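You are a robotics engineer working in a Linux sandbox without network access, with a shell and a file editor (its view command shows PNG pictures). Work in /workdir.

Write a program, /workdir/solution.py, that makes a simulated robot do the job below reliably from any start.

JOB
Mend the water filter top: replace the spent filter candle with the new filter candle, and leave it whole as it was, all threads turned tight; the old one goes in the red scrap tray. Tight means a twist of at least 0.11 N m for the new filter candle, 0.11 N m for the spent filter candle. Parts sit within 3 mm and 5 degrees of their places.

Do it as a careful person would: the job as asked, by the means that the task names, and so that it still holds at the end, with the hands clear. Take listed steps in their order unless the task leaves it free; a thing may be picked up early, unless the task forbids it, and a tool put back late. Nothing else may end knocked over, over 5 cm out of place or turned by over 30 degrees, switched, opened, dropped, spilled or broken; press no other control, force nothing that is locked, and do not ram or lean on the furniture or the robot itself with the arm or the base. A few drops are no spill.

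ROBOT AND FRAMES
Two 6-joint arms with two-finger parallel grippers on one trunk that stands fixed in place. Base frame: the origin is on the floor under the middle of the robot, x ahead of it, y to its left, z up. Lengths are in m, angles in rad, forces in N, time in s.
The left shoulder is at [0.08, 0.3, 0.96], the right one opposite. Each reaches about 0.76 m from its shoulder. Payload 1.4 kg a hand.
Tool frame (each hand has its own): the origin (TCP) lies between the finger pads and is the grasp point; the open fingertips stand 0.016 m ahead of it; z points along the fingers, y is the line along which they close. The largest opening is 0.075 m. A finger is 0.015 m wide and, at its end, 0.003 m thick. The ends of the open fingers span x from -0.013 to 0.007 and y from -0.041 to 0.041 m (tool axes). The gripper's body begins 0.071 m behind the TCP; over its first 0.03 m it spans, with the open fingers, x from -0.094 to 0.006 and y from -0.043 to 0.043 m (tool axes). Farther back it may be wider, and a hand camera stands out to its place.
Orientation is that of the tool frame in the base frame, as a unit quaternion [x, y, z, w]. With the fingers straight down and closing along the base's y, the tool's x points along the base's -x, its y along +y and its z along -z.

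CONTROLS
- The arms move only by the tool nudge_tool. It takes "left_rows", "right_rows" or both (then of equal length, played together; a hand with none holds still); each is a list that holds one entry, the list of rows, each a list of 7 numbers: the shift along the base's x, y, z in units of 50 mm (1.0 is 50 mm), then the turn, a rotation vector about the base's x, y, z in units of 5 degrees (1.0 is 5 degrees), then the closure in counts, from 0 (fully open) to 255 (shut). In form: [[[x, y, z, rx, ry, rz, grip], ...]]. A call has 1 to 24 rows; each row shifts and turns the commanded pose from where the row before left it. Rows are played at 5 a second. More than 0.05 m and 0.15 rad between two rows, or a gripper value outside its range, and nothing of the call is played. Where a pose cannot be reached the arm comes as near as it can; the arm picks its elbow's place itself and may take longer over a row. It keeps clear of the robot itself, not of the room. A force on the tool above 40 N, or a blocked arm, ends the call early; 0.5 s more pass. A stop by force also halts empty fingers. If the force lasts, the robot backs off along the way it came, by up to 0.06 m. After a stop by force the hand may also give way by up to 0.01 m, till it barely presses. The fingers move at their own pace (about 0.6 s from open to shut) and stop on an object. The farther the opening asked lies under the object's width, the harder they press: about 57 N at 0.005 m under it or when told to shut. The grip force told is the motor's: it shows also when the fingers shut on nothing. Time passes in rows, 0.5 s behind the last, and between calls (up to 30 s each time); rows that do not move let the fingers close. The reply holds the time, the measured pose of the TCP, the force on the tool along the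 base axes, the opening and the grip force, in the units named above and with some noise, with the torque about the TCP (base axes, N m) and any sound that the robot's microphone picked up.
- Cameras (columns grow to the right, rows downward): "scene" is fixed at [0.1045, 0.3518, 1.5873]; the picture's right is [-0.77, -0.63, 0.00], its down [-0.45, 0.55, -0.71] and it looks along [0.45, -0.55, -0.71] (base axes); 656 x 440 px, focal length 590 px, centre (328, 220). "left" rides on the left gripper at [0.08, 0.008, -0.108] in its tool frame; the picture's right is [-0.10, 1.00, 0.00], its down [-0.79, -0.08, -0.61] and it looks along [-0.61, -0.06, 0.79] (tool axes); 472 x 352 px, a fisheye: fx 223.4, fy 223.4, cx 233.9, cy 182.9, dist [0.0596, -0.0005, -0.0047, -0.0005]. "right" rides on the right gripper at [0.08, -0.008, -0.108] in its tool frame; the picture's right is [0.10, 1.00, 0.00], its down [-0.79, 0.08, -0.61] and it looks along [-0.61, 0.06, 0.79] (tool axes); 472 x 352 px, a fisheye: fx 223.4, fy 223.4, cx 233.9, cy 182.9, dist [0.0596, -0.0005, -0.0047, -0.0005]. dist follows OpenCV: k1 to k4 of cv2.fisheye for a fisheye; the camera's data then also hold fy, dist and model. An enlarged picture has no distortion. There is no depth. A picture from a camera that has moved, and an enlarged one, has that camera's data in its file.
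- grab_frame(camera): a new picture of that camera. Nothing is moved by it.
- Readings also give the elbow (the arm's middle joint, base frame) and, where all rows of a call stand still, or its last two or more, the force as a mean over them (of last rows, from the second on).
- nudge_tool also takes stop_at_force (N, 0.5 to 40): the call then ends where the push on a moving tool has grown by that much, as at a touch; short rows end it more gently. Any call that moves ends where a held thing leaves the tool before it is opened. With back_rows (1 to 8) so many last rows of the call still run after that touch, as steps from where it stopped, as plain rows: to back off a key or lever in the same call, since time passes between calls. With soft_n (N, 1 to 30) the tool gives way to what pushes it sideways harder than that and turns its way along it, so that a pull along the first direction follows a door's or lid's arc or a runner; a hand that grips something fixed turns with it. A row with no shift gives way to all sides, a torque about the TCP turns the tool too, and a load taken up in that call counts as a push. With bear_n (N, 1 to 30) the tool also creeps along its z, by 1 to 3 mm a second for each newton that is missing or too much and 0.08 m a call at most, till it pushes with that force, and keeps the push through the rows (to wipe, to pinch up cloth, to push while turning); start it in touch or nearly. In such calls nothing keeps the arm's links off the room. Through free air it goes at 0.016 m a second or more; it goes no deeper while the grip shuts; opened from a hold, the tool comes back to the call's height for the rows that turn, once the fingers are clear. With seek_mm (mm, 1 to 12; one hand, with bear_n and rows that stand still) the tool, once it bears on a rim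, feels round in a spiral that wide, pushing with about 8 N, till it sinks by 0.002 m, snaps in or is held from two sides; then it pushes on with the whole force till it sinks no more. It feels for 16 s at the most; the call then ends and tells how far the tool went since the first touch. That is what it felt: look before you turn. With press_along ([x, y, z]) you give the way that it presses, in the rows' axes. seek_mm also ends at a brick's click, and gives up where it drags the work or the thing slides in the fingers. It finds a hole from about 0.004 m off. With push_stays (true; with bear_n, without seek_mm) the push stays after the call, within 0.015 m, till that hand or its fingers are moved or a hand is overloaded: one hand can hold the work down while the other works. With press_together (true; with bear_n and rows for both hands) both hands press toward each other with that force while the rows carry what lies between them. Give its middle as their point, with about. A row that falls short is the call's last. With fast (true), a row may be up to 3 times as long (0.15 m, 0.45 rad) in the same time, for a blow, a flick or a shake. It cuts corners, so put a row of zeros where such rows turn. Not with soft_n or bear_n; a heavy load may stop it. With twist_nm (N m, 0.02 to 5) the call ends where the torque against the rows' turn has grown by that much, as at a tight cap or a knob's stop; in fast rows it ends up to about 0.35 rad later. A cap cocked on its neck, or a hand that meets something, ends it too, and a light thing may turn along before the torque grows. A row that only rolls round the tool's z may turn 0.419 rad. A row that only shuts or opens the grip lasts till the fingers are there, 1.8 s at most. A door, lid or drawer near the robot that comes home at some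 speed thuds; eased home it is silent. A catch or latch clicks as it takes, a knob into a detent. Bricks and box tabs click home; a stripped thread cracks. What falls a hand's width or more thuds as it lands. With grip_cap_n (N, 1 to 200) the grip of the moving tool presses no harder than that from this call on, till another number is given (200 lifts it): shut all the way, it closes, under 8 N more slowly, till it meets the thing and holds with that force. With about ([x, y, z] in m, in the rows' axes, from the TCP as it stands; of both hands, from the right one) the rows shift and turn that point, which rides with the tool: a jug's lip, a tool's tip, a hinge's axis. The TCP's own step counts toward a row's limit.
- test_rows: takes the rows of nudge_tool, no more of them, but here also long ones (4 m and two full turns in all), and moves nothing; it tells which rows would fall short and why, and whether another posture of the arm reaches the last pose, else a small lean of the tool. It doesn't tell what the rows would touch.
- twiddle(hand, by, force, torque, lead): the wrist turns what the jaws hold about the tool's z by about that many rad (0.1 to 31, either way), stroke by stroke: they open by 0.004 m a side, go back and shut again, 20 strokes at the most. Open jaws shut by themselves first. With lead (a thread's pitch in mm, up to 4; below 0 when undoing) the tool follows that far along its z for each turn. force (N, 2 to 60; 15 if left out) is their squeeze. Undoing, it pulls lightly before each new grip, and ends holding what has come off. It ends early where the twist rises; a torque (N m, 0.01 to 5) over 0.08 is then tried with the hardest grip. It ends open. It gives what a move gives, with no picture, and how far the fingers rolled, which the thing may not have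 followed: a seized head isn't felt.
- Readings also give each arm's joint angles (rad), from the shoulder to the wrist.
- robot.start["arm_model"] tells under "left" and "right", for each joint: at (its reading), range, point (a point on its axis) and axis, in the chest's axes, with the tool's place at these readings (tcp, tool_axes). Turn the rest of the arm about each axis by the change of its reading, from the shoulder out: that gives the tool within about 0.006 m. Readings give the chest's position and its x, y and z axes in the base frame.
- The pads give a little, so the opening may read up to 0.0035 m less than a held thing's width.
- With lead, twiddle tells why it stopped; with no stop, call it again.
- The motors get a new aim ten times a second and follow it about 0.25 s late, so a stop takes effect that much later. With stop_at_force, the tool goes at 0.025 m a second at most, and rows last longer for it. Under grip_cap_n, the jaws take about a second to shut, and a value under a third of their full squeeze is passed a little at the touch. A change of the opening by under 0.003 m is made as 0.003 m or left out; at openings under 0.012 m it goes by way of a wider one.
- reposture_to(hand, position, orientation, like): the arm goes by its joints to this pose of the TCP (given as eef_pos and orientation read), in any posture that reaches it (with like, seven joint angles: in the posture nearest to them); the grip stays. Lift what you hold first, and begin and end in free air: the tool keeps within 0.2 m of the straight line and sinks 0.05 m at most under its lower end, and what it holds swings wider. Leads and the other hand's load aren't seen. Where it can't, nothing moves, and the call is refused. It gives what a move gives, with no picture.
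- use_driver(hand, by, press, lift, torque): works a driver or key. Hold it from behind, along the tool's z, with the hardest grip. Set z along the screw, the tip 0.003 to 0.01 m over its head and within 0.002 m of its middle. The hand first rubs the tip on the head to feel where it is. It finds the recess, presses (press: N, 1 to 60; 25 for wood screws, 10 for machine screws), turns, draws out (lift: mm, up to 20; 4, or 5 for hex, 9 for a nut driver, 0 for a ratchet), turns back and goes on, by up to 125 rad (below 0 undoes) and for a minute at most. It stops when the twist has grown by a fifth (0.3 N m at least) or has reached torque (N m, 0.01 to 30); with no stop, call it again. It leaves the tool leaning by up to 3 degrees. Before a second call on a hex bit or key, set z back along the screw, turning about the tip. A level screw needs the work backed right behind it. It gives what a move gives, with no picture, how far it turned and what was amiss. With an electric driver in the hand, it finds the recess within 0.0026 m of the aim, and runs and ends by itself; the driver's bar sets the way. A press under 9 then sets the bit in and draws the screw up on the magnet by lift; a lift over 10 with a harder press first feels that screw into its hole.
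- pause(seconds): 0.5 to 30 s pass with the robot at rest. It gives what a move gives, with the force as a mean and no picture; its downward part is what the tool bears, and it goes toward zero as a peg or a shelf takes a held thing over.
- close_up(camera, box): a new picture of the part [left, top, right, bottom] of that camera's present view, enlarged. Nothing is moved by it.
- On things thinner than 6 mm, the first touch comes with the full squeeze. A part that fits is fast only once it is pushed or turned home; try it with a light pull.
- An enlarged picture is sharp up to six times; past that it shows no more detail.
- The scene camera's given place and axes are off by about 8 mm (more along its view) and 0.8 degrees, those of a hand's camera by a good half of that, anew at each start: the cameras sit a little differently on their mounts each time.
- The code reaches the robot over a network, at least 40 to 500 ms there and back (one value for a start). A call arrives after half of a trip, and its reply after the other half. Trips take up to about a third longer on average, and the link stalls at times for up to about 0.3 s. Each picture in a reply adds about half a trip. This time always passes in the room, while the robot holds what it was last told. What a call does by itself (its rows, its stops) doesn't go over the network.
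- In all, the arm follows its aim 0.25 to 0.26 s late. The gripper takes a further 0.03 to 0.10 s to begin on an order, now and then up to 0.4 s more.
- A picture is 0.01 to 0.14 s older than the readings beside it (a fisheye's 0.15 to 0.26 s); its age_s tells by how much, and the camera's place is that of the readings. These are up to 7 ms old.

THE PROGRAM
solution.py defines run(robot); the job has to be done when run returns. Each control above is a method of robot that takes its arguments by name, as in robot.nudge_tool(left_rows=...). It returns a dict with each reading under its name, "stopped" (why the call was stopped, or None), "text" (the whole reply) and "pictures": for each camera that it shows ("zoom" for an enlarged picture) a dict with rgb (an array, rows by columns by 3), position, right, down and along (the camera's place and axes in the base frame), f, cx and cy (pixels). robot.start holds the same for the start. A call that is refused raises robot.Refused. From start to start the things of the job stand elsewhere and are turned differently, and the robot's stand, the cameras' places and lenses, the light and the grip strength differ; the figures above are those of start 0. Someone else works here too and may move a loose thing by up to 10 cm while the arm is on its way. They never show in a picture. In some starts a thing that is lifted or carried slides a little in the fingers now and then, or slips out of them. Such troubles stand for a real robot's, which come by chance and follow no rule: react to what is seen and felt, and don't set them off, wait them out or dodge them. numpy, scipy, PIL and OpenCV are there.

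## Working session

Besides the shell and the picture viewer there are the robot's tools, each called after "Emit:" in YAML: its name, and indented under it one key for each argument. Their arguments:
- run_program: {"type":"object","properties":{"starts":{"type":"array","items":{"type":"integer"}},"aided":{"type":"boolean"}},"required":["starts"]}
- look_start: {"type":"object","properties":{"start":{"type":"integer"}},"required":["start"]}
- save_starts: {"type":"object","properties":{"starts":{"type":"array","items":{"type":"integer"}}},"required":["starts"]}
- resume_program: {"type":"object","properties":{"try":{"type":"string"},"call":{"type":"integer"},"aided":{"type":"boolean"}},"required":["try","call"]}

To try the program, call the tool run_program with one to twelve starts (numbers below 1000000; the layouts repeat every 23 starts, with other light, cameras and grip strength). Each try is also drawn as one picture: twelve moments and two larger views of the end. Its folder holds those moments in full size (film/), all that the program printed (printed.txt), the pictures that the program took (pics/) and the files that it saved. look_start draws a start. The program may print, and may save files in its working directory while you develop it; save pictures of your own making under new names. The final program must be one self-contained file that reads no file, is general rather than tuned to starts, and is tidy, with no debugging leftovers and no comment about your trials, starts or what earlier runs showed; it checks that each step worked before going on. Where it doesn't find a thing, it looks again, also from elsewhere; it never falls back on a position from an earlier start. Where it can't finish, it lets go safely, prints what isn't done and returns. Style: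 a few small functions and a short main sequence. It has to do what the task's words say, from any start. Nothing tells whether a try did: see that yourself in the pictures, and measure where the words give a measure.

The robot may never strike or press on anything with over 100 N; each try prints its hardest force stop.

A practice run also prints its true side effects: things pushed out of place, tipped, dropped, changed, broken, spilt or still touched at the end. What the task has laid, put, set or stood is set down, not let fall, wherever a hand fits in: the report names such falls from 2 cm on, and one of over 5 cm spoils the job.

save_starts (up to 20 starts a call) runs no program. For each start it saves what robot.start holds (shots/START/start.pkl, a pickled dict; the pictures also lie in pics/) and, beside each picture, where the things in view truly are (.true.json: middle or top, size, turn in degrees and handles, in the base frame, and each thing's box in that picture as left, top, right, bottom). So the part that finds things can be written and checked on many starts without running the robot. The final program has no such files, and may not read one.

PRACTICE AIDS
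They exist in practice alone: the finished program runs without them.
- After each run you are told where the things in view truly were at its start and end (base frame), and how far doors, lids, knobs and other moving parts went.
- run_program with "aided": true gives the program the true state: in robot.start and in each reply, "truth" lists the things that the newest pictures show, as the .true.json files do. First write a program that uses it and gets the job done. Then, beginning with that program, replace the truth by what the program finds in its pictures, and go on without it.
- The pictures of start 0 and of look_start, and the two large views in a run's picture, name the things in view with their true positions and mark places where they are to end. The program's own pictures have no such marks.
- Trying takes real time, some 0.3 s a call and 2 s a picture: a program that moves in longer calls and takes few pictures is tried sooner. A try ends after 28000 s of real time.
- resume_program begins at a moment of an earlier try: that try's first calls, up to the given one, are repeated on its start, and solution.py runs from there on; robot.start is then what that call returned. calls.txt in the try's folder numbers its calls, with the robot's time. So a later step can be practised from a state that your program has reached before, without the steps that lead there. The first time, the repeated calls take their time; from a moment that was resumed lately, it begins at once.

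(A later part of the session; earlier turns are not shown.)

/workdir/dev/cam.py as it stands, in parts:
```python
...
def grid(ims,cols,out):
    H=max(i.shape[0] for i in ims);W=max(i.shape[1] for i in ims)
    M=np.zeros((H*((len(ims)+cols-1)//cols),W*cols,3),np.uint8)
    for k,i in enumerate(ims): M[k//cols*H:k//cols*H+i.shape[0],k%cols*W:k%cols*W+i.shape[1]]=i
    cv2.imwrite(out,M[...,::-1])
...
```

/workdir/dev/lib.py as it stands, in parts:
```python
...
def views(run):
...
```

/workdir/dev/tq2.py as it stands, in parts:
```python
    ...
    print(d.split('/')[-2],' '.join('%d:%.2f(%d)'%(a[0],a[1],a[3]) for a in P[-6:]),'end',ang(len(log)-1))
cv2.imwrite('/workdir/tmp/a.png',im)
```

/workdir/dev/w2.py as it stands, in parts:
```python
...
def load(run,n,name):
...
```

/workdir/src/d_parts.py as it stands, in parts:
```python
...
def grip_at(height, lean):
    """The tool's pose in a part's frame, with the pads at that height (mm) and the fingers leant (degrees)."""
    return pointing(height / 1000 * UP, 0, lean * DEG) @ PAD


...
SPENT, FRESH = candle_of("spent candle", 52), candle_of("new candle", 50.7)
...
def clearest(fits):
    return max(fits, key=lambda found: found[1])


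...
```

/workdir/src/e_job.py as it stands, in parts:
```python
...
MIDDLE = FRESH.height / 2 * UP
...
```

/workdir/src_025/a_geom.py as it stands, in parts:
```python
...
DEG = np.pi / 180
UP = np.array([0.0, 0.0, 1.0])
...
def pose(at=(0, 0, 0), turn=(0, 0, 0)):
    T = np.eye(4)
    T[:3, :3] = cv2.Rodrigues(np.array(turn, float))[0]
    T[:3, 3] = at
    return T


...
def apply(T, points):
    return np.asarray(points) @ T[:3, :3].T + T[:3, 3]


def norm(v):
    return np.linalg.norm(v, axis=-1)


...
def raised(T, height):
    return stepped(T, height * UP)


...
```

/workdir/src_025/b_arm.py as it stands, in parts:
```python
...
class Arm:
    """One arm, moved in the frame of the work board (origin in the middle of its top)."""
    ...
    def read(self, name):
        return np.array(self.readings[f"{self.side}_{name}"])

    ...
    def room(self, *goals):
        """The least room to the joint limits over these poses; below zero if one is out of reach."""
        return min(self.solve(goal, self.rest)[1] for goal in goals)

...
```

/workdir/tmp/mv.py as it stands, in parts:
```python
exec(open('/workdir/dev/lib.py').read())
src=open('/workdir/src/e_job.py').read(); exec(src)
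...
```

```bash
cd /workdir; for s in 1 2 3 7 8; do echo "=== $s"; awk '/INJECT/{p=1} p' runs/026_start$s/dev.txt | grep -v "BACK left" | awk '/reconcile/{n++; last=$0; next} {if(last!=""){print "  (" n " fits)"; last=""; n=0}; print}' | cut -c1-230 | head -28; done
```

```text
=== 1
174 310 scrap INJECT spent candle [  -8.  -167.   146.2]
175 312 scrap !! None ['heard: thud']
176 313 scrap FELL T[ -14. -153.   51.] y-86 t29
178 316  BACK right injected slip
  (99 fits)
198 374 scrap.pick_loose.pick.travel MOVE short [ -5.2   0.3 -10.6] [ 0.9  2.  -0.5] room 0.41 at [ -24.6 -121.8  121.1] miss [ -5.2   0.3 -10.6] e [-0.3  0.9  0.1  0.3 -2.   0.4] F [ 2.6  4.1 18.5] Tz 0.08 g64.8
200 375 scrap.pick_loose.pick SEE spent c 0.13 [ -34.3 -134.9   56.9] tilt [-9.7 22.9] T[ -13. -153.   51.] y-84 t29 
200 375  BACK right the spent candle is not where it was
201 380 scrap.find_loose.travel MOVE short [11.6 -5.6 36.3] [-3.8 -6.9  1.9] room 0.24 at [  -6.4 -258.3  165.4] miss [11.6 -5.6 36.3] e [ 0.9 -4.4 -1.2 -1.   4.  -1.6] F [-1.   0.6 -0.3] Tz -0.03 g64.5
  (99 fits)
216 431 scrap.pick_loose.pick.travel MOVE short [-1.2  2.1 -3.2] [0.6 0.5 0.1] room 0.51 at [ -33.9 -127.1  114.8] miss [-1.2  2.1 -3.2] e [ 0.   0.2  0.  -0.3 -0.8 -0.1] F [-1.2 -3.3  2.8] Tz 0.08 g64.5
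218 432 scrap.pick_loose.pick SEE spent c 0.17 [ -40.6 -137.6   59.8] tilt [-9.1 22.6] T[ -19. -156.   51.] y-84 t29 
218 432  BACK right the spent candle is not where it was
  (99 fits)
238 493 scrap.pick_loose.pick.travel MOVE short [ -6.9   0.8 -17.3] [ 1.3  3.  -1.1] room 0.22 at [ -25.8 -125.1  129.8] miss [ -6.9   0.8 -17.3] e [-0.3  1.7  0.3 -0.  -2.8  0.3] F [-1.1  8.2 21.2] Tz 0.2 g64.8
240 494 scrap.pick_loose.pick SEE spent c 0.12 [ -27.9 -142.1   51.4] tilt [-9.  22.8] T[ -18. -157.   51.] y-84 t29 T[  -8. -204.   61.] y-91 t0
240 494  BACK right the spent candle is not where it was
241 500 withdraw.travel MOVE short [ 0.2 -3.5 12.2] [-4.4 -2.6  2.9] room 0.03 at [-195.5 -290.1  266.2] miss [ 0.2 -3.5 12.2] e [ 2.2 -2.  -1.3  0.5  4.2 -0.6] F [ 0.9 -0.4 -0.3] Tz -0.02 g64.5
=== 2
175 350 scrap INJECT spent candle [ -10.1 -146.2  148.8]
176 352 scrap !! None ['heard: thud']
177 354 scrap FELL T[   9. -151.   44.] y-80 t22
179 358  BACK right injected slip
189 374 scrap.find_loose MOVE short [ 4.  -0.1 15.6] [ 0.6 -1.8 -0. ] room 0.15 at [  10.6 -199.7  186.1] miss [ 4.  -0.1 15.6] e [-0.2 -0.6 -2.7  1.3 -0.1 -0. ] F [ 1.4 -0.3  0.3] Tz -0.02 g64.4
  (99 fits)
193 412 scrap.pick_loose.pick.travel !! stopped in row 19 (right hand): the force on the tool passed its limit at 40 N (the readings are from after the stop); the commanded pose is now the measured one []
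193 412  BACK right stopped in row 19 (right hand): the force on the tool passed its limit at 40 N (the readings are from after the stop); the commanded pose is now the measured one
  (99 fits)
214 479 scrap.pick_loose.pick.travel RELAX [  62.5 -111.7  117.6] 
214 479  BACK right the right hand is held back
215 484 scrap.find_loose.travel MOVE short [10.4  2.4 30.3] [-1.8 -4.7  0.2] room 0.15 at [  12.2 -260.4  171.4] miss [10.4  2.4 30.3] e [ 0.9 -1.6 -4.4  1.4  2.2  0.5] F [-0.4 -0.3 -0.3] Tz 0.02 g64.4
219 490 scrap.find_loose.travel MOVE short [-9.1 -6.3 21.5] [ 0.  -0.9 -0.7] room 0.33 at [ 16.2 -86.9 181.7] miss [-9.1 -6.3 21.4] e [-0.1 -4.3  2.8  0.6  0.5  0.5] F [-2.9 -2.1 -0.7] Tz -0.01 g64.4
  (99 fits)
234 542 scrap.pick_loose.pick.travel MOVE short [3.6 1.2 1.5] [-2.   6.6  1.7] room -0.13 at [  72.  -115.2  106.9] miss [-1.1  0.2  0.2] e [-0.  -0.2  0.2  0.  -0.1  0.1] F [ 4.3 -0.1  1.3] Tz 0.07 g64.6
236 544 scrap.pick_loose.pick SEE spent c 0.67 [ 55.7 -99.1  47.3] tilt [ 15.8 -10.4] T[  59. -108.   44.] y-139 t22 
243 556 scrap.pick_loose.pick.travel MOVE short [ 4.3 -0.6  5.7] [-1.6  5.2  1.3] room -0.11 at [  63.4 -108.4  105.2] miss [ 0.4 -1.5  4.7] e [-0.2 -0.2 -0.7  0.8 -0.1  0. ] F [ 3.4  1.  -0.7] Tz 0.0 g64.6
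245 557 scrap.pick_loose.pick SEE spent c 0.67 [ 46.2 -96.6  47.9] tilt [ 15.7 -10.1] T[  50. -104.   44.] y-140 t22 
248 563 scrap.pick_loose.pick.travel MOVE short [ 0.2  1.5 -0.3] [-1.3  4.3  1.3] room -0.08 at [  57.9 -108.1  111.8] miss [-2.5  0.8 -1.1] e [ 0.2 -0.   0.3  0.2 -0.1 -0.1] F [3.  0.2 1.6] Tz 0.02 g64.6
250 564 scrap.pick_loose.pick SEE spent c 0.69 [ 40.7 -97.9  48. ] tilt [ 15.3 -11.3] T[  45. -106.   44.] y-142 t22 
257 576 scrap.pick_loose.pick.close_on MOVE short [ 0.2 -3.  -3.4] [-1.  -0.1 -0.2] room 0.05 at [ 42.7 -98.9  76.8] miss [ 0.2 -3.  -3.4] e [-0.  -0.4  1.6 -0.9  0.9 -0.1] F [ 0.2 -0.3  8.5] Tz 0.19 g65.1
260 585 back_off.let_go MOVE short [14.2  4.7 20.8] [ 1.5 -2.6  1.9] room -0.04 at [  26.2 -105.6  100.4] miss [12.8  4.4 20.4] e [-0.1 -1.9 -1.  -1.4 -0.8 -1.5] F [-0.2 -0.9 -0.1] Tz 0.0 g69.7
260 585  BACK right the fingers missed the spent candle
261 590 withdraw.travel MOVE short [6.5 6.8 5.1] [ 2.5 -2.4  0.4] room 0.02 at [-201.8 -303.8  272.7] miss [6.5 6.8 5.1] e [ 0.  -0.6 -0.9 -0.9 -2.4 -0.4] F [2.  1.  1.7] Tz 0.03 g69.7
=== 3
173 270 scrap INJECT spent candle [ -18.9 -119.   150. ]
175 272 scrap FELL T[-96. -82.  27.] y179 t95
177 275  BACK right injected slip
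  (99 fits)
189 287  BACK right the spent candle is not to be found
  (99 fits)
205 363 scrap.find SEE scrap t 0.62 [-23.7  78.    9.2] tilt [ 1.6 -2.9] T[-45.  76.  15.] y-179 t0 
=== 7
254 468 start_thread INJECT new candle [ -28.9 -174.4  148.9]
255 470 start_thread !! None ['heard: thud']
256 472 start_thread FELL T[ -39. -166.   44.] y-36 t22
258 475  BACK right injected slip
  (99 fits)
279 536 start_thread.pick_loose.pick.travel MOVE short [-15.1   3.2  -9.7] [2.3 4.3 0.1] room 0.43 at [ -44.8 -145.9  117.1] miss [-15.1   3.2  -9.7] e [-0.   0.   0.9  1.4 -4.2  0.2] F [ 4.1  3.2 24.5] Tz 0.01 g62.6
281 538 start_thread.pick_loose.pick SEE new can 0.23 [ -37.  -156.9   42. ] tilt [-13.6  14.1] T[ -40. -165.   44.] y-36 t22 T[  -4. -195.   61.] y-90 t0
281 538  BACK right the new candle is not where it was
283 544 start_thread.find_loose.travel MOVE short [ 25.2 -14.2  22.9] [-4.7 -8.8  0.6] room 0.54 at [ -45.3 -250.3  178.8] miss [ 25.2 -14.2  23. ] e [-0.1 -3.7 -1.8 -3.5  3.8 -1.1] F [-1.9  1.5 -0.6] Tz -0.03 g63.2
288 552 start_thread.find_loose MOVE short [12.7  7.5 12.8] [ 1.4 -2.9  0.8] room 0.51 at [-30.8 -95.8 188.9] miss [12.7  7.5 12.8] e [ 0.2 -0.1 -2.8 -0.2 -0.  -0.7] F [1.4 1.2 0.6] Tz 0.01 g63.2
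  (99 fits)
299 597 start_thread.pick_loose.pick SEE new can 0.27 [ -52.8 -139.3   52.2] tilt [-16.9  10.6] T[ -67. -159.   44.] y-28 t22 
299 597  BACK right the new candle is not where it was
  (99 fits)
316 655 start_thread.pick_loose.pick SEE new can 0.32 [ -61.4 -143.9   49.6] tilt [-16.7  12.1] T[ -67. -159.   44.] y-28 t22 T[ -27. -184.   61.] y-83 t0
316 655  BACK right the new candle is not where it was
=== 8
283 511 start_thread INJECT new candle [ -12.3 -141.9  150.4]
285 514 start_thread FELL T[  25. -243.   44.] y166 t75
287 517  BACK right injected slip
  (99 fits)
305 574 start_thread.pick_loose.pick_lying.pick SEE new can 0.37 [  22.8 -242.5   45. ] tilt az88 el17 T[  25. -243.   44.] y166 t75 T[   2. -205.   61.] y-89 t0
312 584 start_thread.pick_loose.pick_lying.pick.close_on MOVE short [-14.5  -7.5  -7.7] [-2.2  3.7 -0.4] room 0.39 at [  37.2 -235.5   61.2] miss [-14.5  -7.5  -7.7] e [-0.1  1.   0.3  2.1  2.6  0.2] F [-1.9  0.5 18.7] Tz 0.18 g63
315 589 back_off.let_go MOVE short [31.5  5.4 19.2] [ 1.1 -7.6  0.6] room 0.39 at [   5.  -242.7   88.2] miss [31.5  5.4 19.2] e [ 0.4 -1.4 -2.3 -3.8 -1.9 -0.2] F [-1.1 -0.5 -1.2] Tz 0.03 g67.3
315 589  BACK right the fingers missed the new candle
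318 597 start_thread.find_loose.travel MOVE short [17.1  2.5 23.8] [ 0.8 -5.8  0.8] room 0.30 at [  -2.6 -358.5  179.3] miss [17.1  2.5 23.8] e [-0.  -1.2 -3.  -0.8 -3.4  0. ] F [-1.7  1.9 -1.1] Tz 0.0 g67.3
322 603 start_thread.find_loose.travel MOVE short [ 3.  -2.4 20.3] [-0.  -3.5  0.2] room 0.06 at [  34.2 -188.5  181.4] miss [ 3.  -2.4 20.3] e [-0.3 -3.7  2.  -1.9 -0.4 -0.5] F [-4.   0.6 -0.2] Tz -0.01 g67.3
  (99 fits)
334 649 start_thread.pick_loose.pick SEE new can 0.39 [  21.2 -238.3   54.7] tilt [-18.9 -10.4] T[  20. -245.   44.] y149 t74 T[   4. -203.   61.] y-91 t0
341 659 start_thread.pick_loose.pick.close_on MOVE short [ -4.8  -0.  -11.8] [ 0.4  1.5 -0.2] room 0.18 at [  20.6 -239.6   91.7] miss [ -4.8  -0.  -11.8] e [-0.1  1.3  0.4 -0.1  0.1 -0. ] F [-3.   4.3 22.8] Tz -0.18 g63.1
344 666 back_off.let_go MOVE short [10.1 -0.6 24.8] [-0.8 -3.1  0.8] room 0.17 at [  24.7 -234.3  105.7] miss [10.1 -0.6 24.8] e [ 0.2 -2.  -1.9  0.7 -0.1 -0.5] F [ 0.7 -0.6 -1.6] Tz 0.0 g13.0
344 666  BACK right the fingers missed the new candle
346 673 start_thread.find_loose.travel MOVE short [ 3.4  5.4 33.1] [-1.3 -3.7  0.8] room 0.35 at [  15.5 -319.9  170. ] miss [ 3.4  5.4 33.1] e [ 0.7 -4.1 -0.2  0.3 -0.1 -0.1] F [-0.2  0.6 -0.4] Tz -0.02 g13.0
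351 680 start_thread.find_loose MOVE short [8.9 3.1 7.5] [ 0.2 -2.3  0.3] room 0.28 at [  22.6 -142.2  194.9] miss [8.9 3.1 7.5] e [ 0.3  0.  -1.7 -0.6 -0.3  0. ] F [ 0.6 -1.   0.6] Tz 0.03 g13.0
  (99 fits)
359 719 start_thread.pick_loose.pick_lying.pick.travel MOVE short [-1.8 -1.9  2.8] [0.  0.8 0.1] room 0.31 at [  24.6 -227.   107.5] miss [-1.8 -1.9  2.8] e [-0.2  0.4 -1.3  1.6  0.1 -0.3] F [ 6.  -1.8 -0.2] Tz 0.03 g63.2
361 721 start_thread.pick_loose.pick_lying.pick SEE new can 0.32 [  19.4 -231.3   59.1] tilt az-34 el13 T[  34. -248.   42.] y148 t83 T[   5. -214.   61.] y-88 t0
361 721  BACK right the new candle is not where it was
```

```bash
cd /workdir; python3 - <<'E'
exec(open('/workdir/dev/lib.py').read())
ims=[]
for s in (1,2,3,7,8):
    run='/workdir/runs/026_start%d'%s; V=views(run); ids=[i for i in V if 'find_loose' in V[i].tag]
    use=ids[:3]+[min([i for i in V if i>ids[2]])]
    for i in use:
        im=V[i].rgb[:250,60:412].copy(); cv2.putText(im,'%d:%d'%(s,i),(3,14),0,.5,(255,255,0)); ims.append(im)
grid(ims,4,'/workdir/tmp/a.png')
E
```

```text
(no output)
```

View /workdir/tmp/a.png

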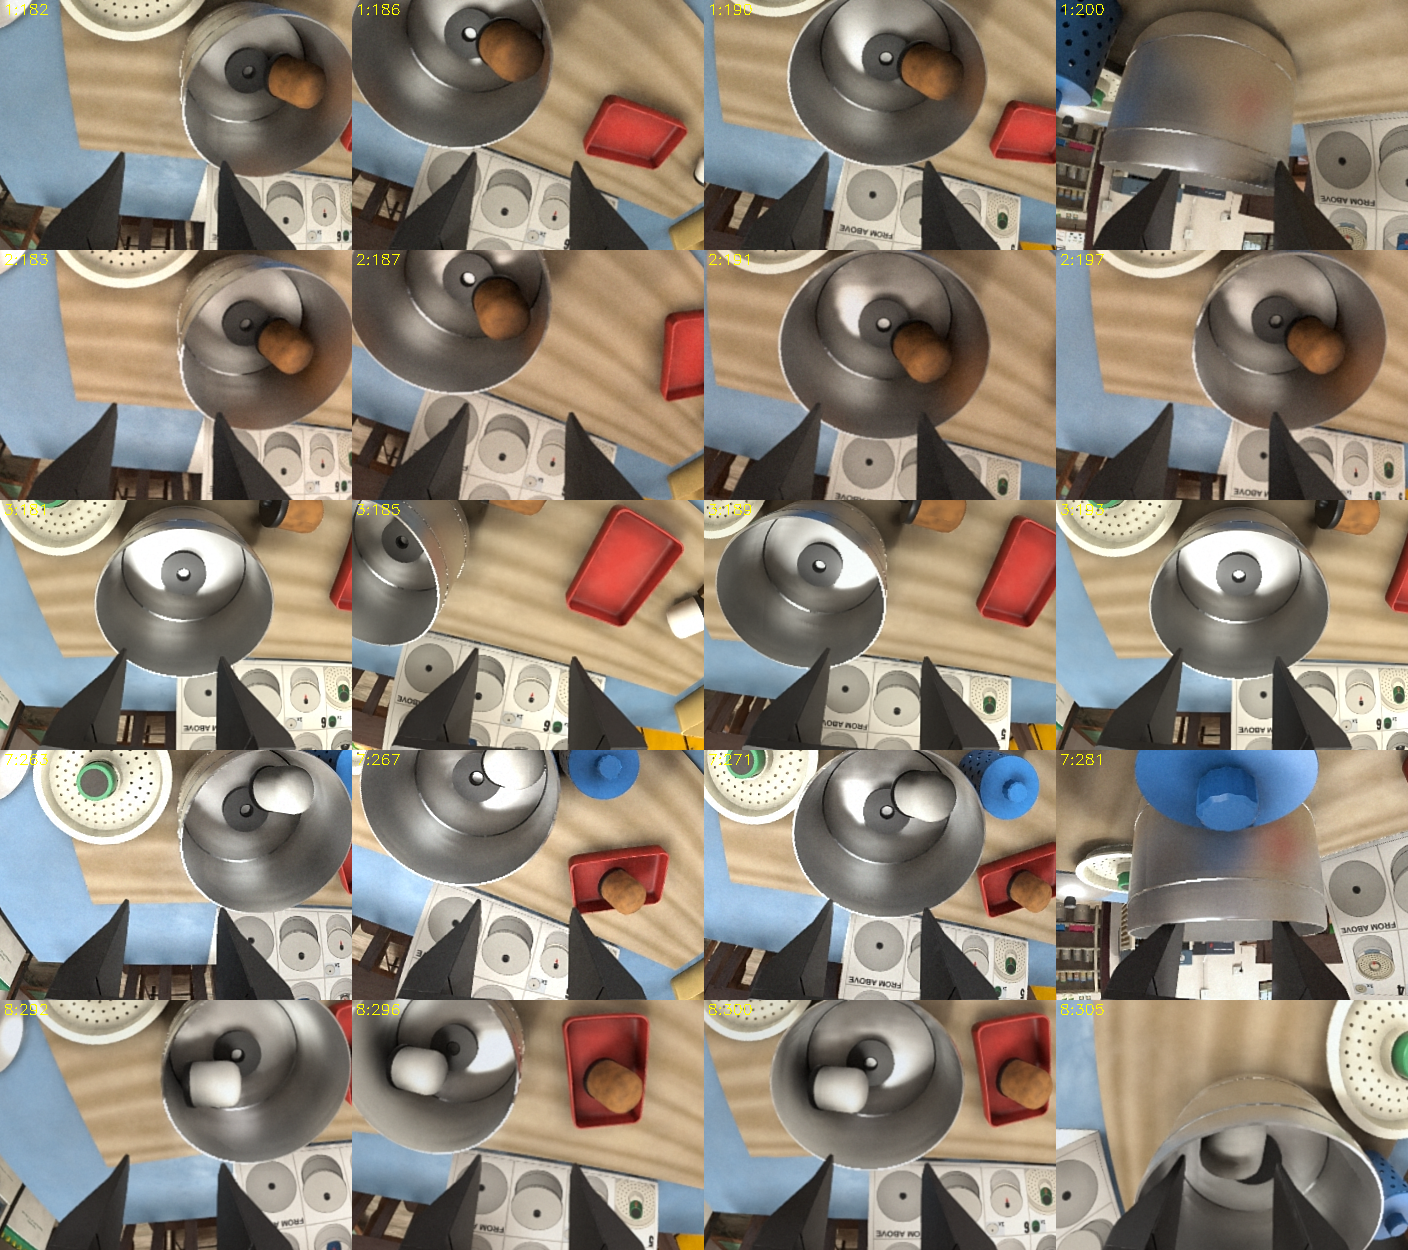

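```bash
cd /workdir; cat > tmp/gr.py <<'E'
exec(open('/workdir/dev/lib.py').read())
exec(open('/workdir/src/e_job.py').read())
def d(T):
    z=T[:3,2]; return '%s tilt %.0f az %.0f'%((apply(T,MIDDLE)*1000).round(),np.degrees(np.arccos(z[2])),np.degrees(np.arctan2(z[1],z[0])))
out={}
for s,c in ((0,SPENT),(1,SPENT),(2,SPENT),(4,SPENT),(5,SPENT),(6,FRESH),(7,FRESH),(8,FRESH),(9,FRESH),(10,FRESH),(11,FRESH)):
    run='/workdir/runs/026_start%d'%s; F=pickle.load(open(run+'/extra.pkl','rb')); V=[v[0] for v in F['views'] if 'find_loose' in v[1]][:3]
    fits=[f for f in F['fits'] if f[0] in V][:99]
    res=[(fits[9*k+5][2],np.mean([f[3] for f in fits[9*k+6:9*k+9]])) for k in range(11)]
    at,sh=clearest(res); L=pickle.load(open(run+'/log.pkl','rb'))
    b=[t for e in L for t in e[2].get('truth',[]) if t['name']=='filter work board'][0]['centre']
    tr=fits[0][6]; print(s,d(at),'%.2f'%sh,'true',((np.array(tr['centre'])-b)*1000).round(),tr['tilt'],[round(r[1],2) for r in res])
    ch=[t for e in L[:V[-1]+1] for t in e[2].get('truth',[]) if t['name']=='filter chamber'][-1]['centre']
    out[s]=(at,np.array(b),np.array(ch)-b)
pickle.dump(out,open('/workdir/tmp/loose.pkl','wb'))
E
python3 tmp/gr.py; for s in 4 5 9; do echo "=== $s"; awk '/INJECT/{p=1} p' runs/026_start$s/dev.txt | grep -v "BACK left" | grep -v reconcile | cut -c1-230 | head -24; done
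```

```text
0 [  -9. -182.   59.] tilt 1 az -170 0.74 true [  -9. -181.   56.] 0 [np.float64(0.74), np.float64(0.73), np.float64(0.72), np.float64(0.73), np.float64(0.34), np.float64(0.73), np.float64(0.73), np.float64(0.32), np.float64(0.33), np.float64(0.74), np.float64(0.36)]
1 [ -15. -150.   54.] tilt 26 az 115 0.78 true [ -14. -153.   50.] 29 [np.float64(0.76), np.float64(0.77), np.float64(0.77), np.float64(0.77), np.float64(0.69), np.float64(0.78), np.float64(0.4), np.float64(0.41), np.float64(0.45), np.float64(0.45), np.float64(0.4)]
2 [   7. -148.   45.] tilt 16 az 103 0.74 true [   9. -151.   43.] 22 [np.float64(0.73), np.float64(0.54), np.float64(0.74), np.float64(0.73), np.float64(0.69), np.float64(0.47), np.float64(0.73), np.float64(0.74), np.float64(0.35), np.float64(0.51), np.float64(0.32)]
4 [-11. -68.  34.] tilt 19 az -23 0.77 true [ -6. -71.  33.] 22 [np.float64(0.76), np.float64(0.76), np.float64(0.77), np.float64(0.41), np.float64(0.76), np.float64(0.76), np.float64(0.76), np.float64(0.4), np.float64(0.76), np.float64(0.42), np.float64(0.32)]
5 [  -4. -199.   57.] tilt 19 az 171 0.56 true [  -3. -201.   54.] 18 [np.float64(0.56), np.float64(0.5), np.float64(0.39), np.float64(0.56), np.float64(0.4), np.float64(0.52), np.float64(0.38), np.float64(0.53), np.float64(0.46), np.float64(0.44), np.float64(0.5)]
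6 [  -8. -187.   58.] tilt 2 az 174 0.73 true [  -7. -186.   56.] 0 [np.float64(0.72), np.float64(0.73), np.float64(0.73), np.float64(0.72), np.float64(0.72), np.float64(0.73), np.float64(0.71), np.float64(0.36), np.float64(0.73), np.float64(0.4), np.float64(0.42)]
7 [ -42. -162.   48.] tilt 20 az 135 0.74 true [ -39. -166.   43.] 22 [np.float64(0.74), np.float64(0.73), np.float64(0.74), np.float64(0.73), np.float64(0.45), np.float64(0.45), np.float64(0.47), np.float64(0.74), np.float64(0.74), np.float64(0.39), np.float64(0.33)]
8 [  24. -240.   45.] tilt 72 az 91 0.64 true [  25. -243.   43.] 75 [np.float64(0.3), np.float64(0.41), np.float64(0.63), np.float64(0.33), np.float64(0.64), np.float64(0.32), np.float64(0.34), np.float64(0.37), np.float64(0.44), np.float64(0.43), np.float64(0.27)]
9 [-94. -85.  28.] tilt 94 az 114 0.72 true [-91. -84.  26.] 95 [np.float64(0.48), np.float64(0.37), np.float64(0.72), np.float64(0.43), np.float64(0.46), np.float64(0.39), np.float64(0.3), np.float64(0.39), np.float64(0.45), np.float64(0.39), np.float64(0.44)]
10 [-31. -58.  36.] tilt 1 az 10 0.80 true [-27. -63.  34.] 0 [np.float64(0.79), np.float64(0.8), np.float64(0.79), np.float64(0.47), np.float64(0.52), np.float64(0.79), np.float64(0.4), np.float64(0.8), np.float64(0.39), np.float64(0.8), np.float64(0.46)]
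11 [   8. -205.   59.] tilt 2 az -31 0.60 true [  10. -206.   56.] 0 [np.float64(0.55), np.float64(0.58), np.float64(0.56), np.float64(0.56), np.float64(0.6), np.float64(0.57), np.float64(0.58), np.float64(0.6), np.float64(0.58), np.float64(0.58), np.float64(0.57)]
=== 4
170 266 scrap INJECT spent candle [-29.2 -68.4 148.1]
171 268 scrap !! None ['heard: thud']
172 269 scrap FELL T[ -6. -71.  34.] y-77 t22
174 272  BACK right injected slip
194 328 scrap.pick_loose.pick.travel MOVE short [ 1.8 -2.4 -6.2] [-2.3 12.5 -0.3] room -0.21 at [  5.  -69.6 103.4] miss [-4.7 -3.5 -8.5] e [-0.2  0.4  1.4 -0.2  0.2 -0.2] F [1.5 4.1 8.3] Tz -0.11 g65.2
196 330 scrap.pick_loose.pick SEE spent c 0.82 [ -5.7 -72.8  35.4] tilt [18.5 -5.6] T[ -6. -71.  34.] y-77 t22 
203 342 scrap.pick_loose.pick.close_on MOVE short [  3.8   2.  -23.1] [-1.   9.3 -0.3] room -0.15 at [ -4.6 -75.1  83.7] miss [ -1.7   1.2 -24.1] e [ 0.   3.4 -1.1 -0.7 -0.5  0.3] F [-3.   7.9 23.2] Tz -0.12 g65.2
206 348 back_off.let_go MOVE short [-3.3 14.7 29.1] [-2.2  3.2  1.8] room -0.07 at [  -8.1 -101.7  103.2] miss [-5.4 14.5 28. ] e [ 2.3 -1.8 -3.3  4.5  1.8  0.6] F [0.4 1.5 0.2] Tz 0.01 g13.0
206 348  BACK right the fingers missed the spent candle
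207 353 scrap.find_loose.travel MOVE short [ 1.6  9.5 14.7] [ 0.8 -2.   0.8] room 0.08 at [ -20.5 -172.2  187.8] miss [ 1.6  9.5 14.7] e [ 0.8 -1.6 -0.4 -0.  -1.   0.1] F [2.9 1.  0.3] Tz 0.0 g13.0
211 358 scrap.find_loose.travel MOVE short [-0.2  0.6 22.3] [ 0.6 -2.5 -0.3] room 0.13 at [-24.7   3.8 180.8] miss [-0.2  0.6 22.3] e [ 0.2 -2.8  0.2  0.   0.3  0.4] F [3.4 0.6 1. ] Tz 0.02 g13.0
226 408 scrap.pick_loose.pick.travel MOVE short [4.8 1.  2. ] [-1.2  8.7  0.6] room -0.16 at [ -3.5 -84.5  95.5] miss [ 0.   0.5 -0. ] e [ 0.1 -0.1  0.1 -0.1  0.2 -0. ] F [-0.3 -0.5  0.9] Tz 0.01 g64.4
228 409 scrap.pick_loose.pick SEE spent c 0.81 [-10.9 -75.9  35.3] tilt [ 15.3 -12.7] T[ -8. -75.  34.] y-76 t22 
235 419 scrap.pick_loose.pick.close_on MOVE short [  4.    2.3 -14.6] [-0.   5.5  0.3] room -0.10 at [-10.8 -81.   75. ] miss [  0.9   2.  -15.5] e [-0.   0.6  2.4 -2.9 -0.8  0. ] F [ 0.5 -0.6 20.4] Tz 0.01 g64.8
236 420 scrap.pick_loose.pick GRIP at [-14.1 -80.6  75. ] miss [  4.2   1.6 -15.6] e [-0.   1.   1.5 -3.2 -0.8 -0.1] F [-4.7 -1.8 19.4] Tz -0.24 g49.0 off [-3.7  0.  12.5]
237 423 scrap.stand_in_tray.find.travel !! stopped in row 7 (right hand): the held thing left the tool; the commanded pose is now the measured one []
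239 426 back_off.let_go MOVE short [ 9.8 -9.5 30.7] [-3.6 -1.4  0.3] room -0.05 at [-23.5 -63.  160.1] miss [ 8.6 -9.6 29.7] e [-0.  -1.5 -4.5  2.1  3.5 -0.1] F [5.  0.1 0.4] Tz -0.01 g65.2
239 426  BACK right stopped in row 7 (right hand): the held thing left the tool; the commanded pose is now the measured one
240 431 scrap.find_loose.travel MOVE short [-9.8 -2.5 10.3] [-0.9  1.2 -0.2] room 0.27 at [ -13.1 -151.9  192.8] miss [-9.8 -2.5 10.3] e [ 0.  -1.1 -0.7  2.9  0.9 -0.1] F [ 1.6  0.3 -0.2] Tz -0.03 g65.2
244 436 scrap.find_loose.travel MOVE short [ 1.3 -0.1 22.8] [ 0.3 -2.7 -0.3] room 0.33 at [-30.    8.9 181. ] miss [ 1.3 -0.1 22.8] e [ 0.1 -2.5 -0.5  0.3  0.6  0.2] F [-2.  -0.5 -0.2] Tz 0.01 g65.2
255 479 scrap.pick_loose.pick.travel MOVE short [-2.2 -0.8 -2.9] [-0.4  0.4  0. ] room 0.38 at [-48.9 -76.2  97.6] miss [-2.2 -0.8 -2.9] e [ 0.1  0.3  0.2  0.1  0.4 -0.1] F [ 2.5  0.  -0.5] Tz -0.02 g65.2
257 480 scrap.pick_loose.pick SEE spent c 0.84 [-26.7 -74.6  33.6] tilt [-18.9  -9.6] T[-25. -73.  34.] y-95 t22 
265 491 scrap.pick_loose.pick GRIP at [-34.9 -74.1  58.6] miss [-0.5 -1.4 -0.9] e [-0.1  0.2 -0.1  0.2  0.1 -0.1] F [ 1.7  0.2 -0.3] Tz -0.04 g51.1 off [-1.5  0.   0.4]
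269 498 scrap.stand_in_tray.find SEE scrap t 0.94 [-3.7 58.9 11.4] tilt [0.1 0.4] T[ 0. 52. 15.] y7 t0 
=== 5
176 277 scrap INJECT spent candle [   6.1 -202.7   88.6]
178 280 scrap FELL T[  -3. -201.   55.] y-94 t18
180 282  BACK right injected slip
197 331 scrap.pick_loose.pick SEE spent c 0.73 [  -3.2 -202.2   55. ] tilt [-17.1   1.4] T[  -3. -201.   55.] y-94 t18 T[   0. -201.   61.] y-88 t0
204 339 scrap.pick_loose.pick.close_on MOVE short [-8.7 -0.7 -8.8] [-0.6  1.9  0.1] room 0.40 at [  -3.  -204.1   87.7] miss [-8.7 -0.7 -8.8] e [ 0.1  0.5  0.8  0.6  0.7 -0.2] F [ 2.3 -1.1 18.4] Tz 0.03 g64.6
205 340 scrap.pick_loose.pick GRIP at [  -5.4 -205.9   82.6] miss [-6.4  1.1 -3.6] e [ 0.3 -0.   0.5  0.6  0.4 -0.1] F [ 1.7 -2.9 18.2] Tz 0.09 g53.4 off [-1.2  0.   1.3]
206 341 scrap.pick_loose.comes_off RELAX [  -5.  -205.8   83.2] T[   3. -202.   56.] y-96 t8
207 342 scrap.pick_loose.comes_off PUSH  at [ -11.4 -209.    84.7] miss [ 6.4  3.2 12.4] e [ 0.1 -1.3 -0.5 -0.2 -1.   0. ] F [ 2.6  0.7 -0.7] Tz -0.01 g53.4
214 349 scrap.pick_loose.comes_off.clearest SEE chamber 0.60 [ -11.5 -202.3   62. ] tilt [-1.2  0.6] T[ -10. -202.   61.] y-90 t0 
214 349 scrap.pick_loose.comes_off.clearest SEE chamber 0.34 [ -17.1 -194.7  100.6] tilt [1.5 0.8] T[ -10. -202.   61.] y-90 t0 
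214 349 scrap.pick_loose OFF True at [  -5.2 -206.5  122.6] miss [0.2 0.8 0.6] e [-0.   0.1 -0.2  0.2 -0.2 -0.3] F [-0.4  0.  -2. ] Tz 0.02 g53.4 T[ -10. -202.   61.] y-90 t0
215 353 scrap.stand_in_tray.find.travel MOVE short [-2.1  4.7 24.1] [ 3.3 -2.3 -0. ] room 0.46 at [-70.2   2.2 190.8] miss [-2.1  4.7 24.1] e [-0.1 -3.6  0.4 -0.4 -1.8  0.5] F [-3.9 -1.8 -1.6] Tz 0.03 g53.4
216 354 scrap.stand_in_tray.find MOVE short [10.8  3.9 11.7] [ 0.1 -2.3 -0.1] room 0.46 at [-87.3   9.8 203.1] miss [10.8  3.9 11.7] e [ 0.2  0.7 -3.4  0.7  1.2  0. ] F [ 1.   0.3 -1.8] Tz 0.06 g53.4
218 355 scrap.stand_in_tray.find SEE scrap t 0.88 [-95.  134.4  13.4] tilt [ 3.1 -1.4] T[-87. 128.  15.] y-80 t0 
225 364 scrap.stand_in_tray.line_up.hover.check_hold.clearest SEE spent c 0.43 [-97.7 135.8 131.4] tilt [0.2 0.2] T[-87. 138. 125.] y-141 t11 
225 364 scrap.stand_in_tray.line_up.hover.check_hold.clearest SEE spent c 0.41 [-97.7 135.9 131.3] tilt [0.1 0.2] T[-87. 138. 125.] y-141 t11 
225 364 scrap.stand_in_tray.line_up.hover.check_hold.clearest SEE spent c 0.40 [-97.6 136.  131.1] tilt [-0.3  0.3] T[-87. 138. 125.] y-141 t11 
225 364 scrap.stand_in_tray.line_up SEE scrap t 0.81 [-97.3 131.7  16.2] tilt [ 1.5 -2.7] T[-87. 128.  15.] y-80 t0 
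228 369 scrap.stand_in_tray.set_down PUSH 1 at [-107.6  132.2   69.7] miss [ 0.9  1.5 -5.4] e [-0.1  0.7  0.1 -0.9 -0.3  0.2] F [-1.   0.   2.9] Tz 0.04 g53.4
229 370 scrap.stand_in_tray.set_down RELAX [-107.1  132.5   70.4] T[-87. 129.  39.] y-140 t11
233 373 scrap.stand_in_tray.set_down SEE spent c 0.29 [-100.4  125.    40.6] tilt [-18.5  11.9] T[-95. 120.  38.] y-152 t22 
233 373  BACK right the spent candle has not stayed where it was put
249 421 scrap.find SEE scrap t 0.87 [-98.4 132.4  11.8] tilt [3. 0.] T[-86. 128.  15.] y-80 t0 
=== 9
290 499 start_thread INJECT new candle [ -44.3 -129.6  149.8]
291 501 start_thread !! None ['heard: thud']
292 503 start_thread FELL T[-91. -84.  27.] y26 t95
294 505  BACK right injected slip
311 558 start_thread.pick_loose.pick_lying.pick SEE new can 0.81 [-95.  -87.8  26.2] tilt az114 el-4 T[-91. -84.  27.] y26 t95 
317 568 start_thread.pick_loose.pick_lying.pick GRIP at [-96.1 -84.9  34.9] miss [-0.  -0.5 -0.6] e [-0.1  0.   0.   0.  -0.  -0.1] F [ 0.3 -1.1 -0.2] Tz -0.01 g51.8 off [-0.7  0.   0.4]
320 586 start_thread.lay_down MOVE short [-0.4 -0.5 15.8] [ 1.3 -0.7 -0.3] room 0.00 at [ 22.  26. 187.] miss [-0.4 -0.5 15.8] e [-0.3 -0.9 -1.3  1.1 -1.1  0.2] F [-3.1  0.4 -2.6] Tz 0.03 g51.8
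327 600 start_thread.lay_down.set_down MOVE short [6.8 2.4 7.2] [-1.2  5.4  4.2] room -0.14 at [24.2 24.7 44.5] miss [1.8 1.5 6.7] e [-0.   0.3 -2.1  1.2 -0.3 -0.3] F [ 3.   0.4 -1.7] Tz 0.0 g51.8
328 603 start_thread.lay_down.set_down PUSH 1 at [27.8 25.7 40.8] miss [-1.6  0.5 -5.4] e [ 0.1 -0.   1.4 -1.  -0.2  0.2] F [-3.4 -1.   1.9] Tz 0.02 g51.8
329 604 start_thread.lay_down.set_down RELAX [28.8 25.2 43.4] T[30. 28. 29.] y-163 t93
333 608 start_thread.lay_down.set_down SEE new can 0.81 [27.2 27.4 32.6] tilt az-74 el-6 T[31. 27. 27.] y-162 t95 
346 631 start_thread.hand_over.fetch.find SEE new can 0.41 [31.9 22.  30.9] tilt az99 el-4 T[31. 27. 27.] y-162 t95 
346 631 start_thread.hand_over.fetch.find SEE new can 0.72 [32.1 21.3 29.9] tilt az-73 el-3 T[31. 27. 27.] y-162 t95 
354 649 start_thread.hand_over.fetch.pick_lying.pick.travel MOVE short [ 8.7 -5.4 10.6] [4.  5.  0.7] room -0.15 at [20.8 29.6 75.6] miss [ 4.2 -1.8  9.6] e [-0.1 -0.9  0.3 -0.9 -0.1 -0.1] F [ 4.1 -3.1 -0.9] Tz -0.04 g63.4
356 651 start_thread.hand_over.fetch.pick_lying.pick SEE new can 0.63 [34.  17.1 32.7] tilt az-74 el-2 T[31. 27. 27.] y-162 t95 
363 664 start_thread.hand_over.fetch.pick_lying.pick.close_on MOVE short [ 4.4 -2.   4.3] [4.6 5.7 0.7] room -0.14 at [27.  22.  34.7] miss [0.1 1.4 3.8] e [-0.1 -0.  -1.   1.1 -0.   0. ] F [ 1.1 -1.6  0.4] Tz 0.0 g63.4
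364 666 start_thread.hand_over.fetch.pick_lying.pick GRIP at [27.  22.5 35. ] miss [0.2 0.9 3.5] e [-0.1  0.4 -1.9  1.8 -0.4  0. ] F [-0.4 -0.1  2.3] Tz -0.05 g51.8 off [ 3.1  0.  -3.5]
368 676 start_thread.hand_over.fetch.lay_down.set_down PUSH 1 at [ -1.5 306.5  30.5] miss [1.8 0.5 0.4] e [-0.2  0.4 -0.9  0.5 -0.1 -0. ] F [-0.4 -0.2  1. ] Tz 0.03 g51.8
369 677 start_thread.hand_over.fetch.lay_down.set_down RELAX [ -1.4 306.2  31.1] T[  1. 301.  28.] y-179 t96
373 681 start_thread.hand_over.fetch.lay_down.set_down SEE new can 0.70 [ -6.8 300.5  26.3] tilt az-92 el-3 T[ -4. 302.  27.] y180 t95 
385 699 start_thread.hand_over.fetch.find SEE new can 0.80 [ -4.3 302.2  27.7] tilt az-93 el-4 T[ -4. 302.  27.] y180 t95 
391 710 start_thread.hand_over.fetch.pick_lying.pick SEE new can 0.73 [ -6.2 302.   26.1] tilt az-92 el-3 T[ -4. 302.  27.] y180 t95 
394 715 start_thread.hand_over.fetch.pick_lying.pick GRIP at [ -6.5 305.1  32.8] miss [ 0.3  0.2 -0.1] e [ 0.   0.3 -0.6  0.6  0.1 -0.2] F [-2.  -0.3  1. ] Tz 0.0 g51.8 off [-0.1  0.   0.2]
396 720 start_thread.hand_over MOVE short [ 3.  -0.9  4.9] [-0.8 -1.4 -0.1] room 0.65 at [-128.6   93.7  203.9] miss [ 3.  -0.9  4.9] e [-0.1  0.  -0.1 -1.6 -0.1 -0. ] F [ 1.6 -0.3 -0.8] Tz 0.02 g51.8
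```

```bash
cd /workdir; cat > tmp/gr2.py <<'E'
exec(open('/workdir/dev/lib.py').read())
exec(open('/workdir/src/e_job.py').read())
O=pickle.load(open('/workdir/tmp/loose.pkl','rb'))
class R: start=pickle.load(open('/workdir/shots/0/start.pkl','rb'))
arm=Arm(R,'right',dict(R.start))
P=[(x,s*(.0355+.03*t*t),.016-.087*t) for t in np.linspace(0,1,9) for x in(.006,-.005-.06*t) for s in(1,-1)]
D=np.vstack([P,[(x,y,-.071) for x in np.linspace(-.094,.006,6) for y in(-.043,0,.043)],[(x,y,-.095) for x in(.025,.05,.075,.1) for y in(-.02,.02)]])
def wall(tool,ch):
    x,y,z=(apply(tool,D)-ch*[1,1,0]).T; side=-1 if norm(tool[:2,3]-ch[:2])<.084 else 1
    return np.maximum(side*(np.hypot(x,y)-.084),z-.1217).min()
for s,(at,b,ch) in O.items():
    arm.errors=np.r_[np.zeros(6),-b]; res=[]
    for spin in range(0,360,15):
        for lean in range(-100,121,10):
            for h in(40,50):
                tool=at@pose(turn=spin*DEG*UP)@grip_at(h,lean)
                if tool[2,2]>-.7: continue
                res.append((wall(tool,ch),spin,lean,h,tool))
    res.sort(key=lambda r:-r[0]); n=0; print('==',s,len(res)); std=False
    for w,spin,lean,h,tool in res:
        isstd=lean==20 and h==50
        if n>=4 and not isstd: continue
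        r=arm.room(tool,raised(tool,.04))
        if r>0:
            print('  wall %.0f spin %d lean %d h %d room %.2f'%(w*1000,spin,lean,h,r),'z',tool[:3,2].round(2),'x',tool[:3,0].round(2)); n+=1
            std|=isstd
        if n>=4 and std: break
E
python3 tmp/gr2.py
```

```text
== 0 432
  wall 20 spin 315 lean 0 h 50 room 0.09 z [ 0.02  0.   -1.  ] x [-0.71  0.71 -0.01]
  wall 20 spin 300 lean 0 h 50 room 0.15 z [ 0.02  0.   -1.  ] x [-0.5   0.87 -0.01]
  wall 19 spin 285 lean 0 h 50 room 0.21 z [ 0.02  0.   -1.  ] x [-0.26  0.97 -0.  ]
  wall 17 spin 300 lean 10 h 50 room 0.34 z [ 0.11 -0.15 -0.98] x [-0.49  0.85 -0.18]
  wall 15 spin 105 lean 20 h 50 room 0.08 z [-0.07  0.33 -0.94] x [ 0.25 -0.91 -0.34]
== 1 412
  wall 6 spin 210 lean -40 h 40 room 0.34 z [-0.09  0.23 -0.97] x [-0.38  0.89  0.25]
  wall 5 spin 210 lean -40 h 50 room 0.32 z [-0.09  0.23 -0.97] x [-0.38  0.89  0.25]
  wall 5 spin 210 lean -50 h 50 room 0.25 z [-0.15  0.38 -0.91] x [-0.36  0.84  0.41]
  wall 3 spin 210 lean -30 h 40 room 0.38 z [-0.02  0.07 -1.  ] x [-0.39  0.92  0.07]
  wall -21 spin 30 lean 20 h 50 room 0.40 z [ 0.05 -0.09 -0.99] x [ 0.39 -0.91  0.1 ]
== 2 432
  wall 9 spin 225 lean -30 h 50 room 0.29 z [ 0.06  0.26 -0.96] x [-0.01  0.97  0.26]
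  wall 8 spin 225 lean -30 h 40 room 0.29 z [ 0.06  0.26 -0.96] x [-0.01  0.97  0.26]
  wall 7 spin 225 lean -40 h 50 room 0.34 z [ 0.06  0.42 -0.91] x [-0.02  0.91  0.42]
  wall 5 spin 225 lean -40 h 40 room 0.35 z [ 0.06  0.42 -0.91] x [-0.02  0.91  0.42]
  wall -15 spin 45 lean 20 h 50 room 0.42 z [ 0.06  0.08 -0.99] x [-0.   -1.   -0.08]
== 4 416
  wall 30 spin 300 lean 50 h 40 room 0.22 z [ 0.14 -0.58 -0.8 ] x [-0.51  0.65 -0.56]
  wall 29 spin 300 lean 50 h 50 room 0.17 z [ 0.14 -0.58 -0.8 ] x [-0.51  0.65 -0.56]
  wall 28 spin 120 lean -30 h 40 room 0.13 z [-0.04 -0.32 -0.95] x [ 0.53 -0.81  0.25]
  wall 28 spin 120 lean -40 h 40 room 0.24 z [ 0.05 -0.46 -0.89] x [ 0.53 -0.74  0.41]
  wall -12 spin 0 lean 20 h 50 room 0.13 z [ 0.04  0.12 -0.99] x [-1.    0.05 -0.04]
== 5 416
  wall 18 spin 165 lean -10 h 50 room 0.53 z [ 0.15 -0.   -0.99] x [-0.95  0.27 -0.15]
  wall 14 spin 180 lean -10 h 50 room 0.51 z [ 0.15 -0.05 -0.99] x [-0.99  0.01 -0.15]
  wall 14 spin 165 lean -20 h 50 room 0.23 z [-0.02  0.04 -1.  ] x [-0.96  0.26  0.03]
  wall 13 spin 165 lean -10 h 40 room 0.55 z [ 0.15 -0.   -0.99] x [-0.95  0.27 -0.15]
  wall -2 spin 285 lean 20 h 50 room 0.12 z [ 0.22  0.28 -0.93] x [ 0.32 -0.92 -0.21]
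== 6 432
  wall 20 spin 315 lean 0 h 50 room 0.07 z [ 0.03 -0.   -1.  ] x [-0.71  0.71 -0.03]
  wall 18 spin 300 lean 0 h 50 room 0.14 z [ 0.03 -0.   -1.  ] x [-0.5   0.87 -0.02]
  wall 18 spin 330 lean 0 h 50 room 0.00 z [ 0.03 -0.   -1.  ] x [-0.87  0.5  -0.03]
  wall 17 spin 330 lean 10 h 50 room 0.43 z [ 0.18 -0.09 -0.98] x [-0.85  0.49 -0.2 ]
  wall 15 spin 105 lean 20 h 50 room 0.02 z [-0.06  0.33 -0.94] x [ 0.26 -0.91 -0.33]
== 7 420
  wall 8 spin 180 lean -40 h 50 room 0.33 z [-0.28  0.2  -0.94] x [-0.71  0.62  0.34]
  wall 8 spin 180 lean -40 h 40 room 0.36 z [-0.28  0.2  -0.94] x [-0.71  0.62  0.34]
  wall 7 spin 180 lean -50 h 50 room 0.19 z [-0.4   0.31 -0.87] x [-0.65  0.58  0.5 ]
  wall 7 spin 180 lean -30 h 50 room 0.47 z [-0.15  0.09 -0.98] x [-0.74  0.65  0.17]
  wall -21 spin 345 lean 20 h 50 room 0.22 z [ 0.05  0.04 -1.  ] x [ 0.58 -0.82 -0.  ]
== 8 186
  wall 8 spin 345 lean 70 h 40 room 0.41 z [ 0.27 -0.04 -0.96] x [-0.08 -1.    0.02]
  wall 6 spin 345 lean 80 h 50 room 0.36 z [ 0.28  0.13 -0.95] x [-0.04 -0.99 -0.15]
  wall 3 spin 345 lean 80 h 40 room 0.34 z [ 0.28  0.13 -0.95] x [-0.04 -0.99 -0.15]
  wall 2 spin 330 lean 70 h 40 room 0.50 z [ 0.49 -0.07 -0.87] x [-0.17 -0.99 -0.02]
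== 9 136
  wall 65 spin 330 lean 60 h 50 room 0.67 z [ 0.62 -0.33 -0.71] x [ 0.1  -0.87  0.49]
  wall 64 spin 0 lean 50 h 50 room 0.53 z [ 0.28 -0.63 -0.72] x [ 0.28 -0.66  0.69]
  wall 64 spin 180 lean -50 h 50 room 0.28 z [ 0.28 -0.63 -0.72] x [-0.28  0.66 -0.69]
  wall 60 spin 345 lean 60 h 50 room 0.69 z [ 0.43 -0.42 -0.8 ] x [ 0.21 -0.81  0.54]
== 10 432
  wall 50 spin 315 lean 40 h 50 room 0.23 z [ 0.25 -0.59 -0.77] x [-0.33  0.69 -0.64]
  wall 48 spin 120 lean -20 h 50 room 0.12 z [ 0.04 -0.34 -0.94] x [ 0.16 -0.93  0.34]
  wall 47 spin 135 lean -30 h 40 room 0.31 z [ 0.19 -0.46 -0.87] x [ 0.37 -0.79  0.5 ]
  wall 47 spin 135 lean -30 h 50 room 0.28 z [ 0.19 -0.46 -0.87] x [ 0.37 -0.79  0.5 ]
  wall 29 spin 315 lean 20 h 50 room 0.35 z [ 0.12 -0.31 -0.94] x [-0.4   0.85 -0.34]
== 11 432
  wall 18 spin 195 lean 20 h 50 room 0.82 z [ 0.28 -0.13 -0.95] x [-0.86  0.4  -0.31]
  wall 18 spin 180 lean 20 h 50 room 0.76 z [ 0.24 -0.2  -0.95] x [-0.73  0.61 -0.31]
  wall 18 spin 210 lean 20 h 50 room 0.85 z [ 0.31 -0.04 -0.95] x [-0.93  0.17 -0.31]
  wall 18 spin 165 lean 20 h 50 room 0.67 z [ 0.17 -0.26 -0.95] x [-0.55  0.77 -0.31]
```

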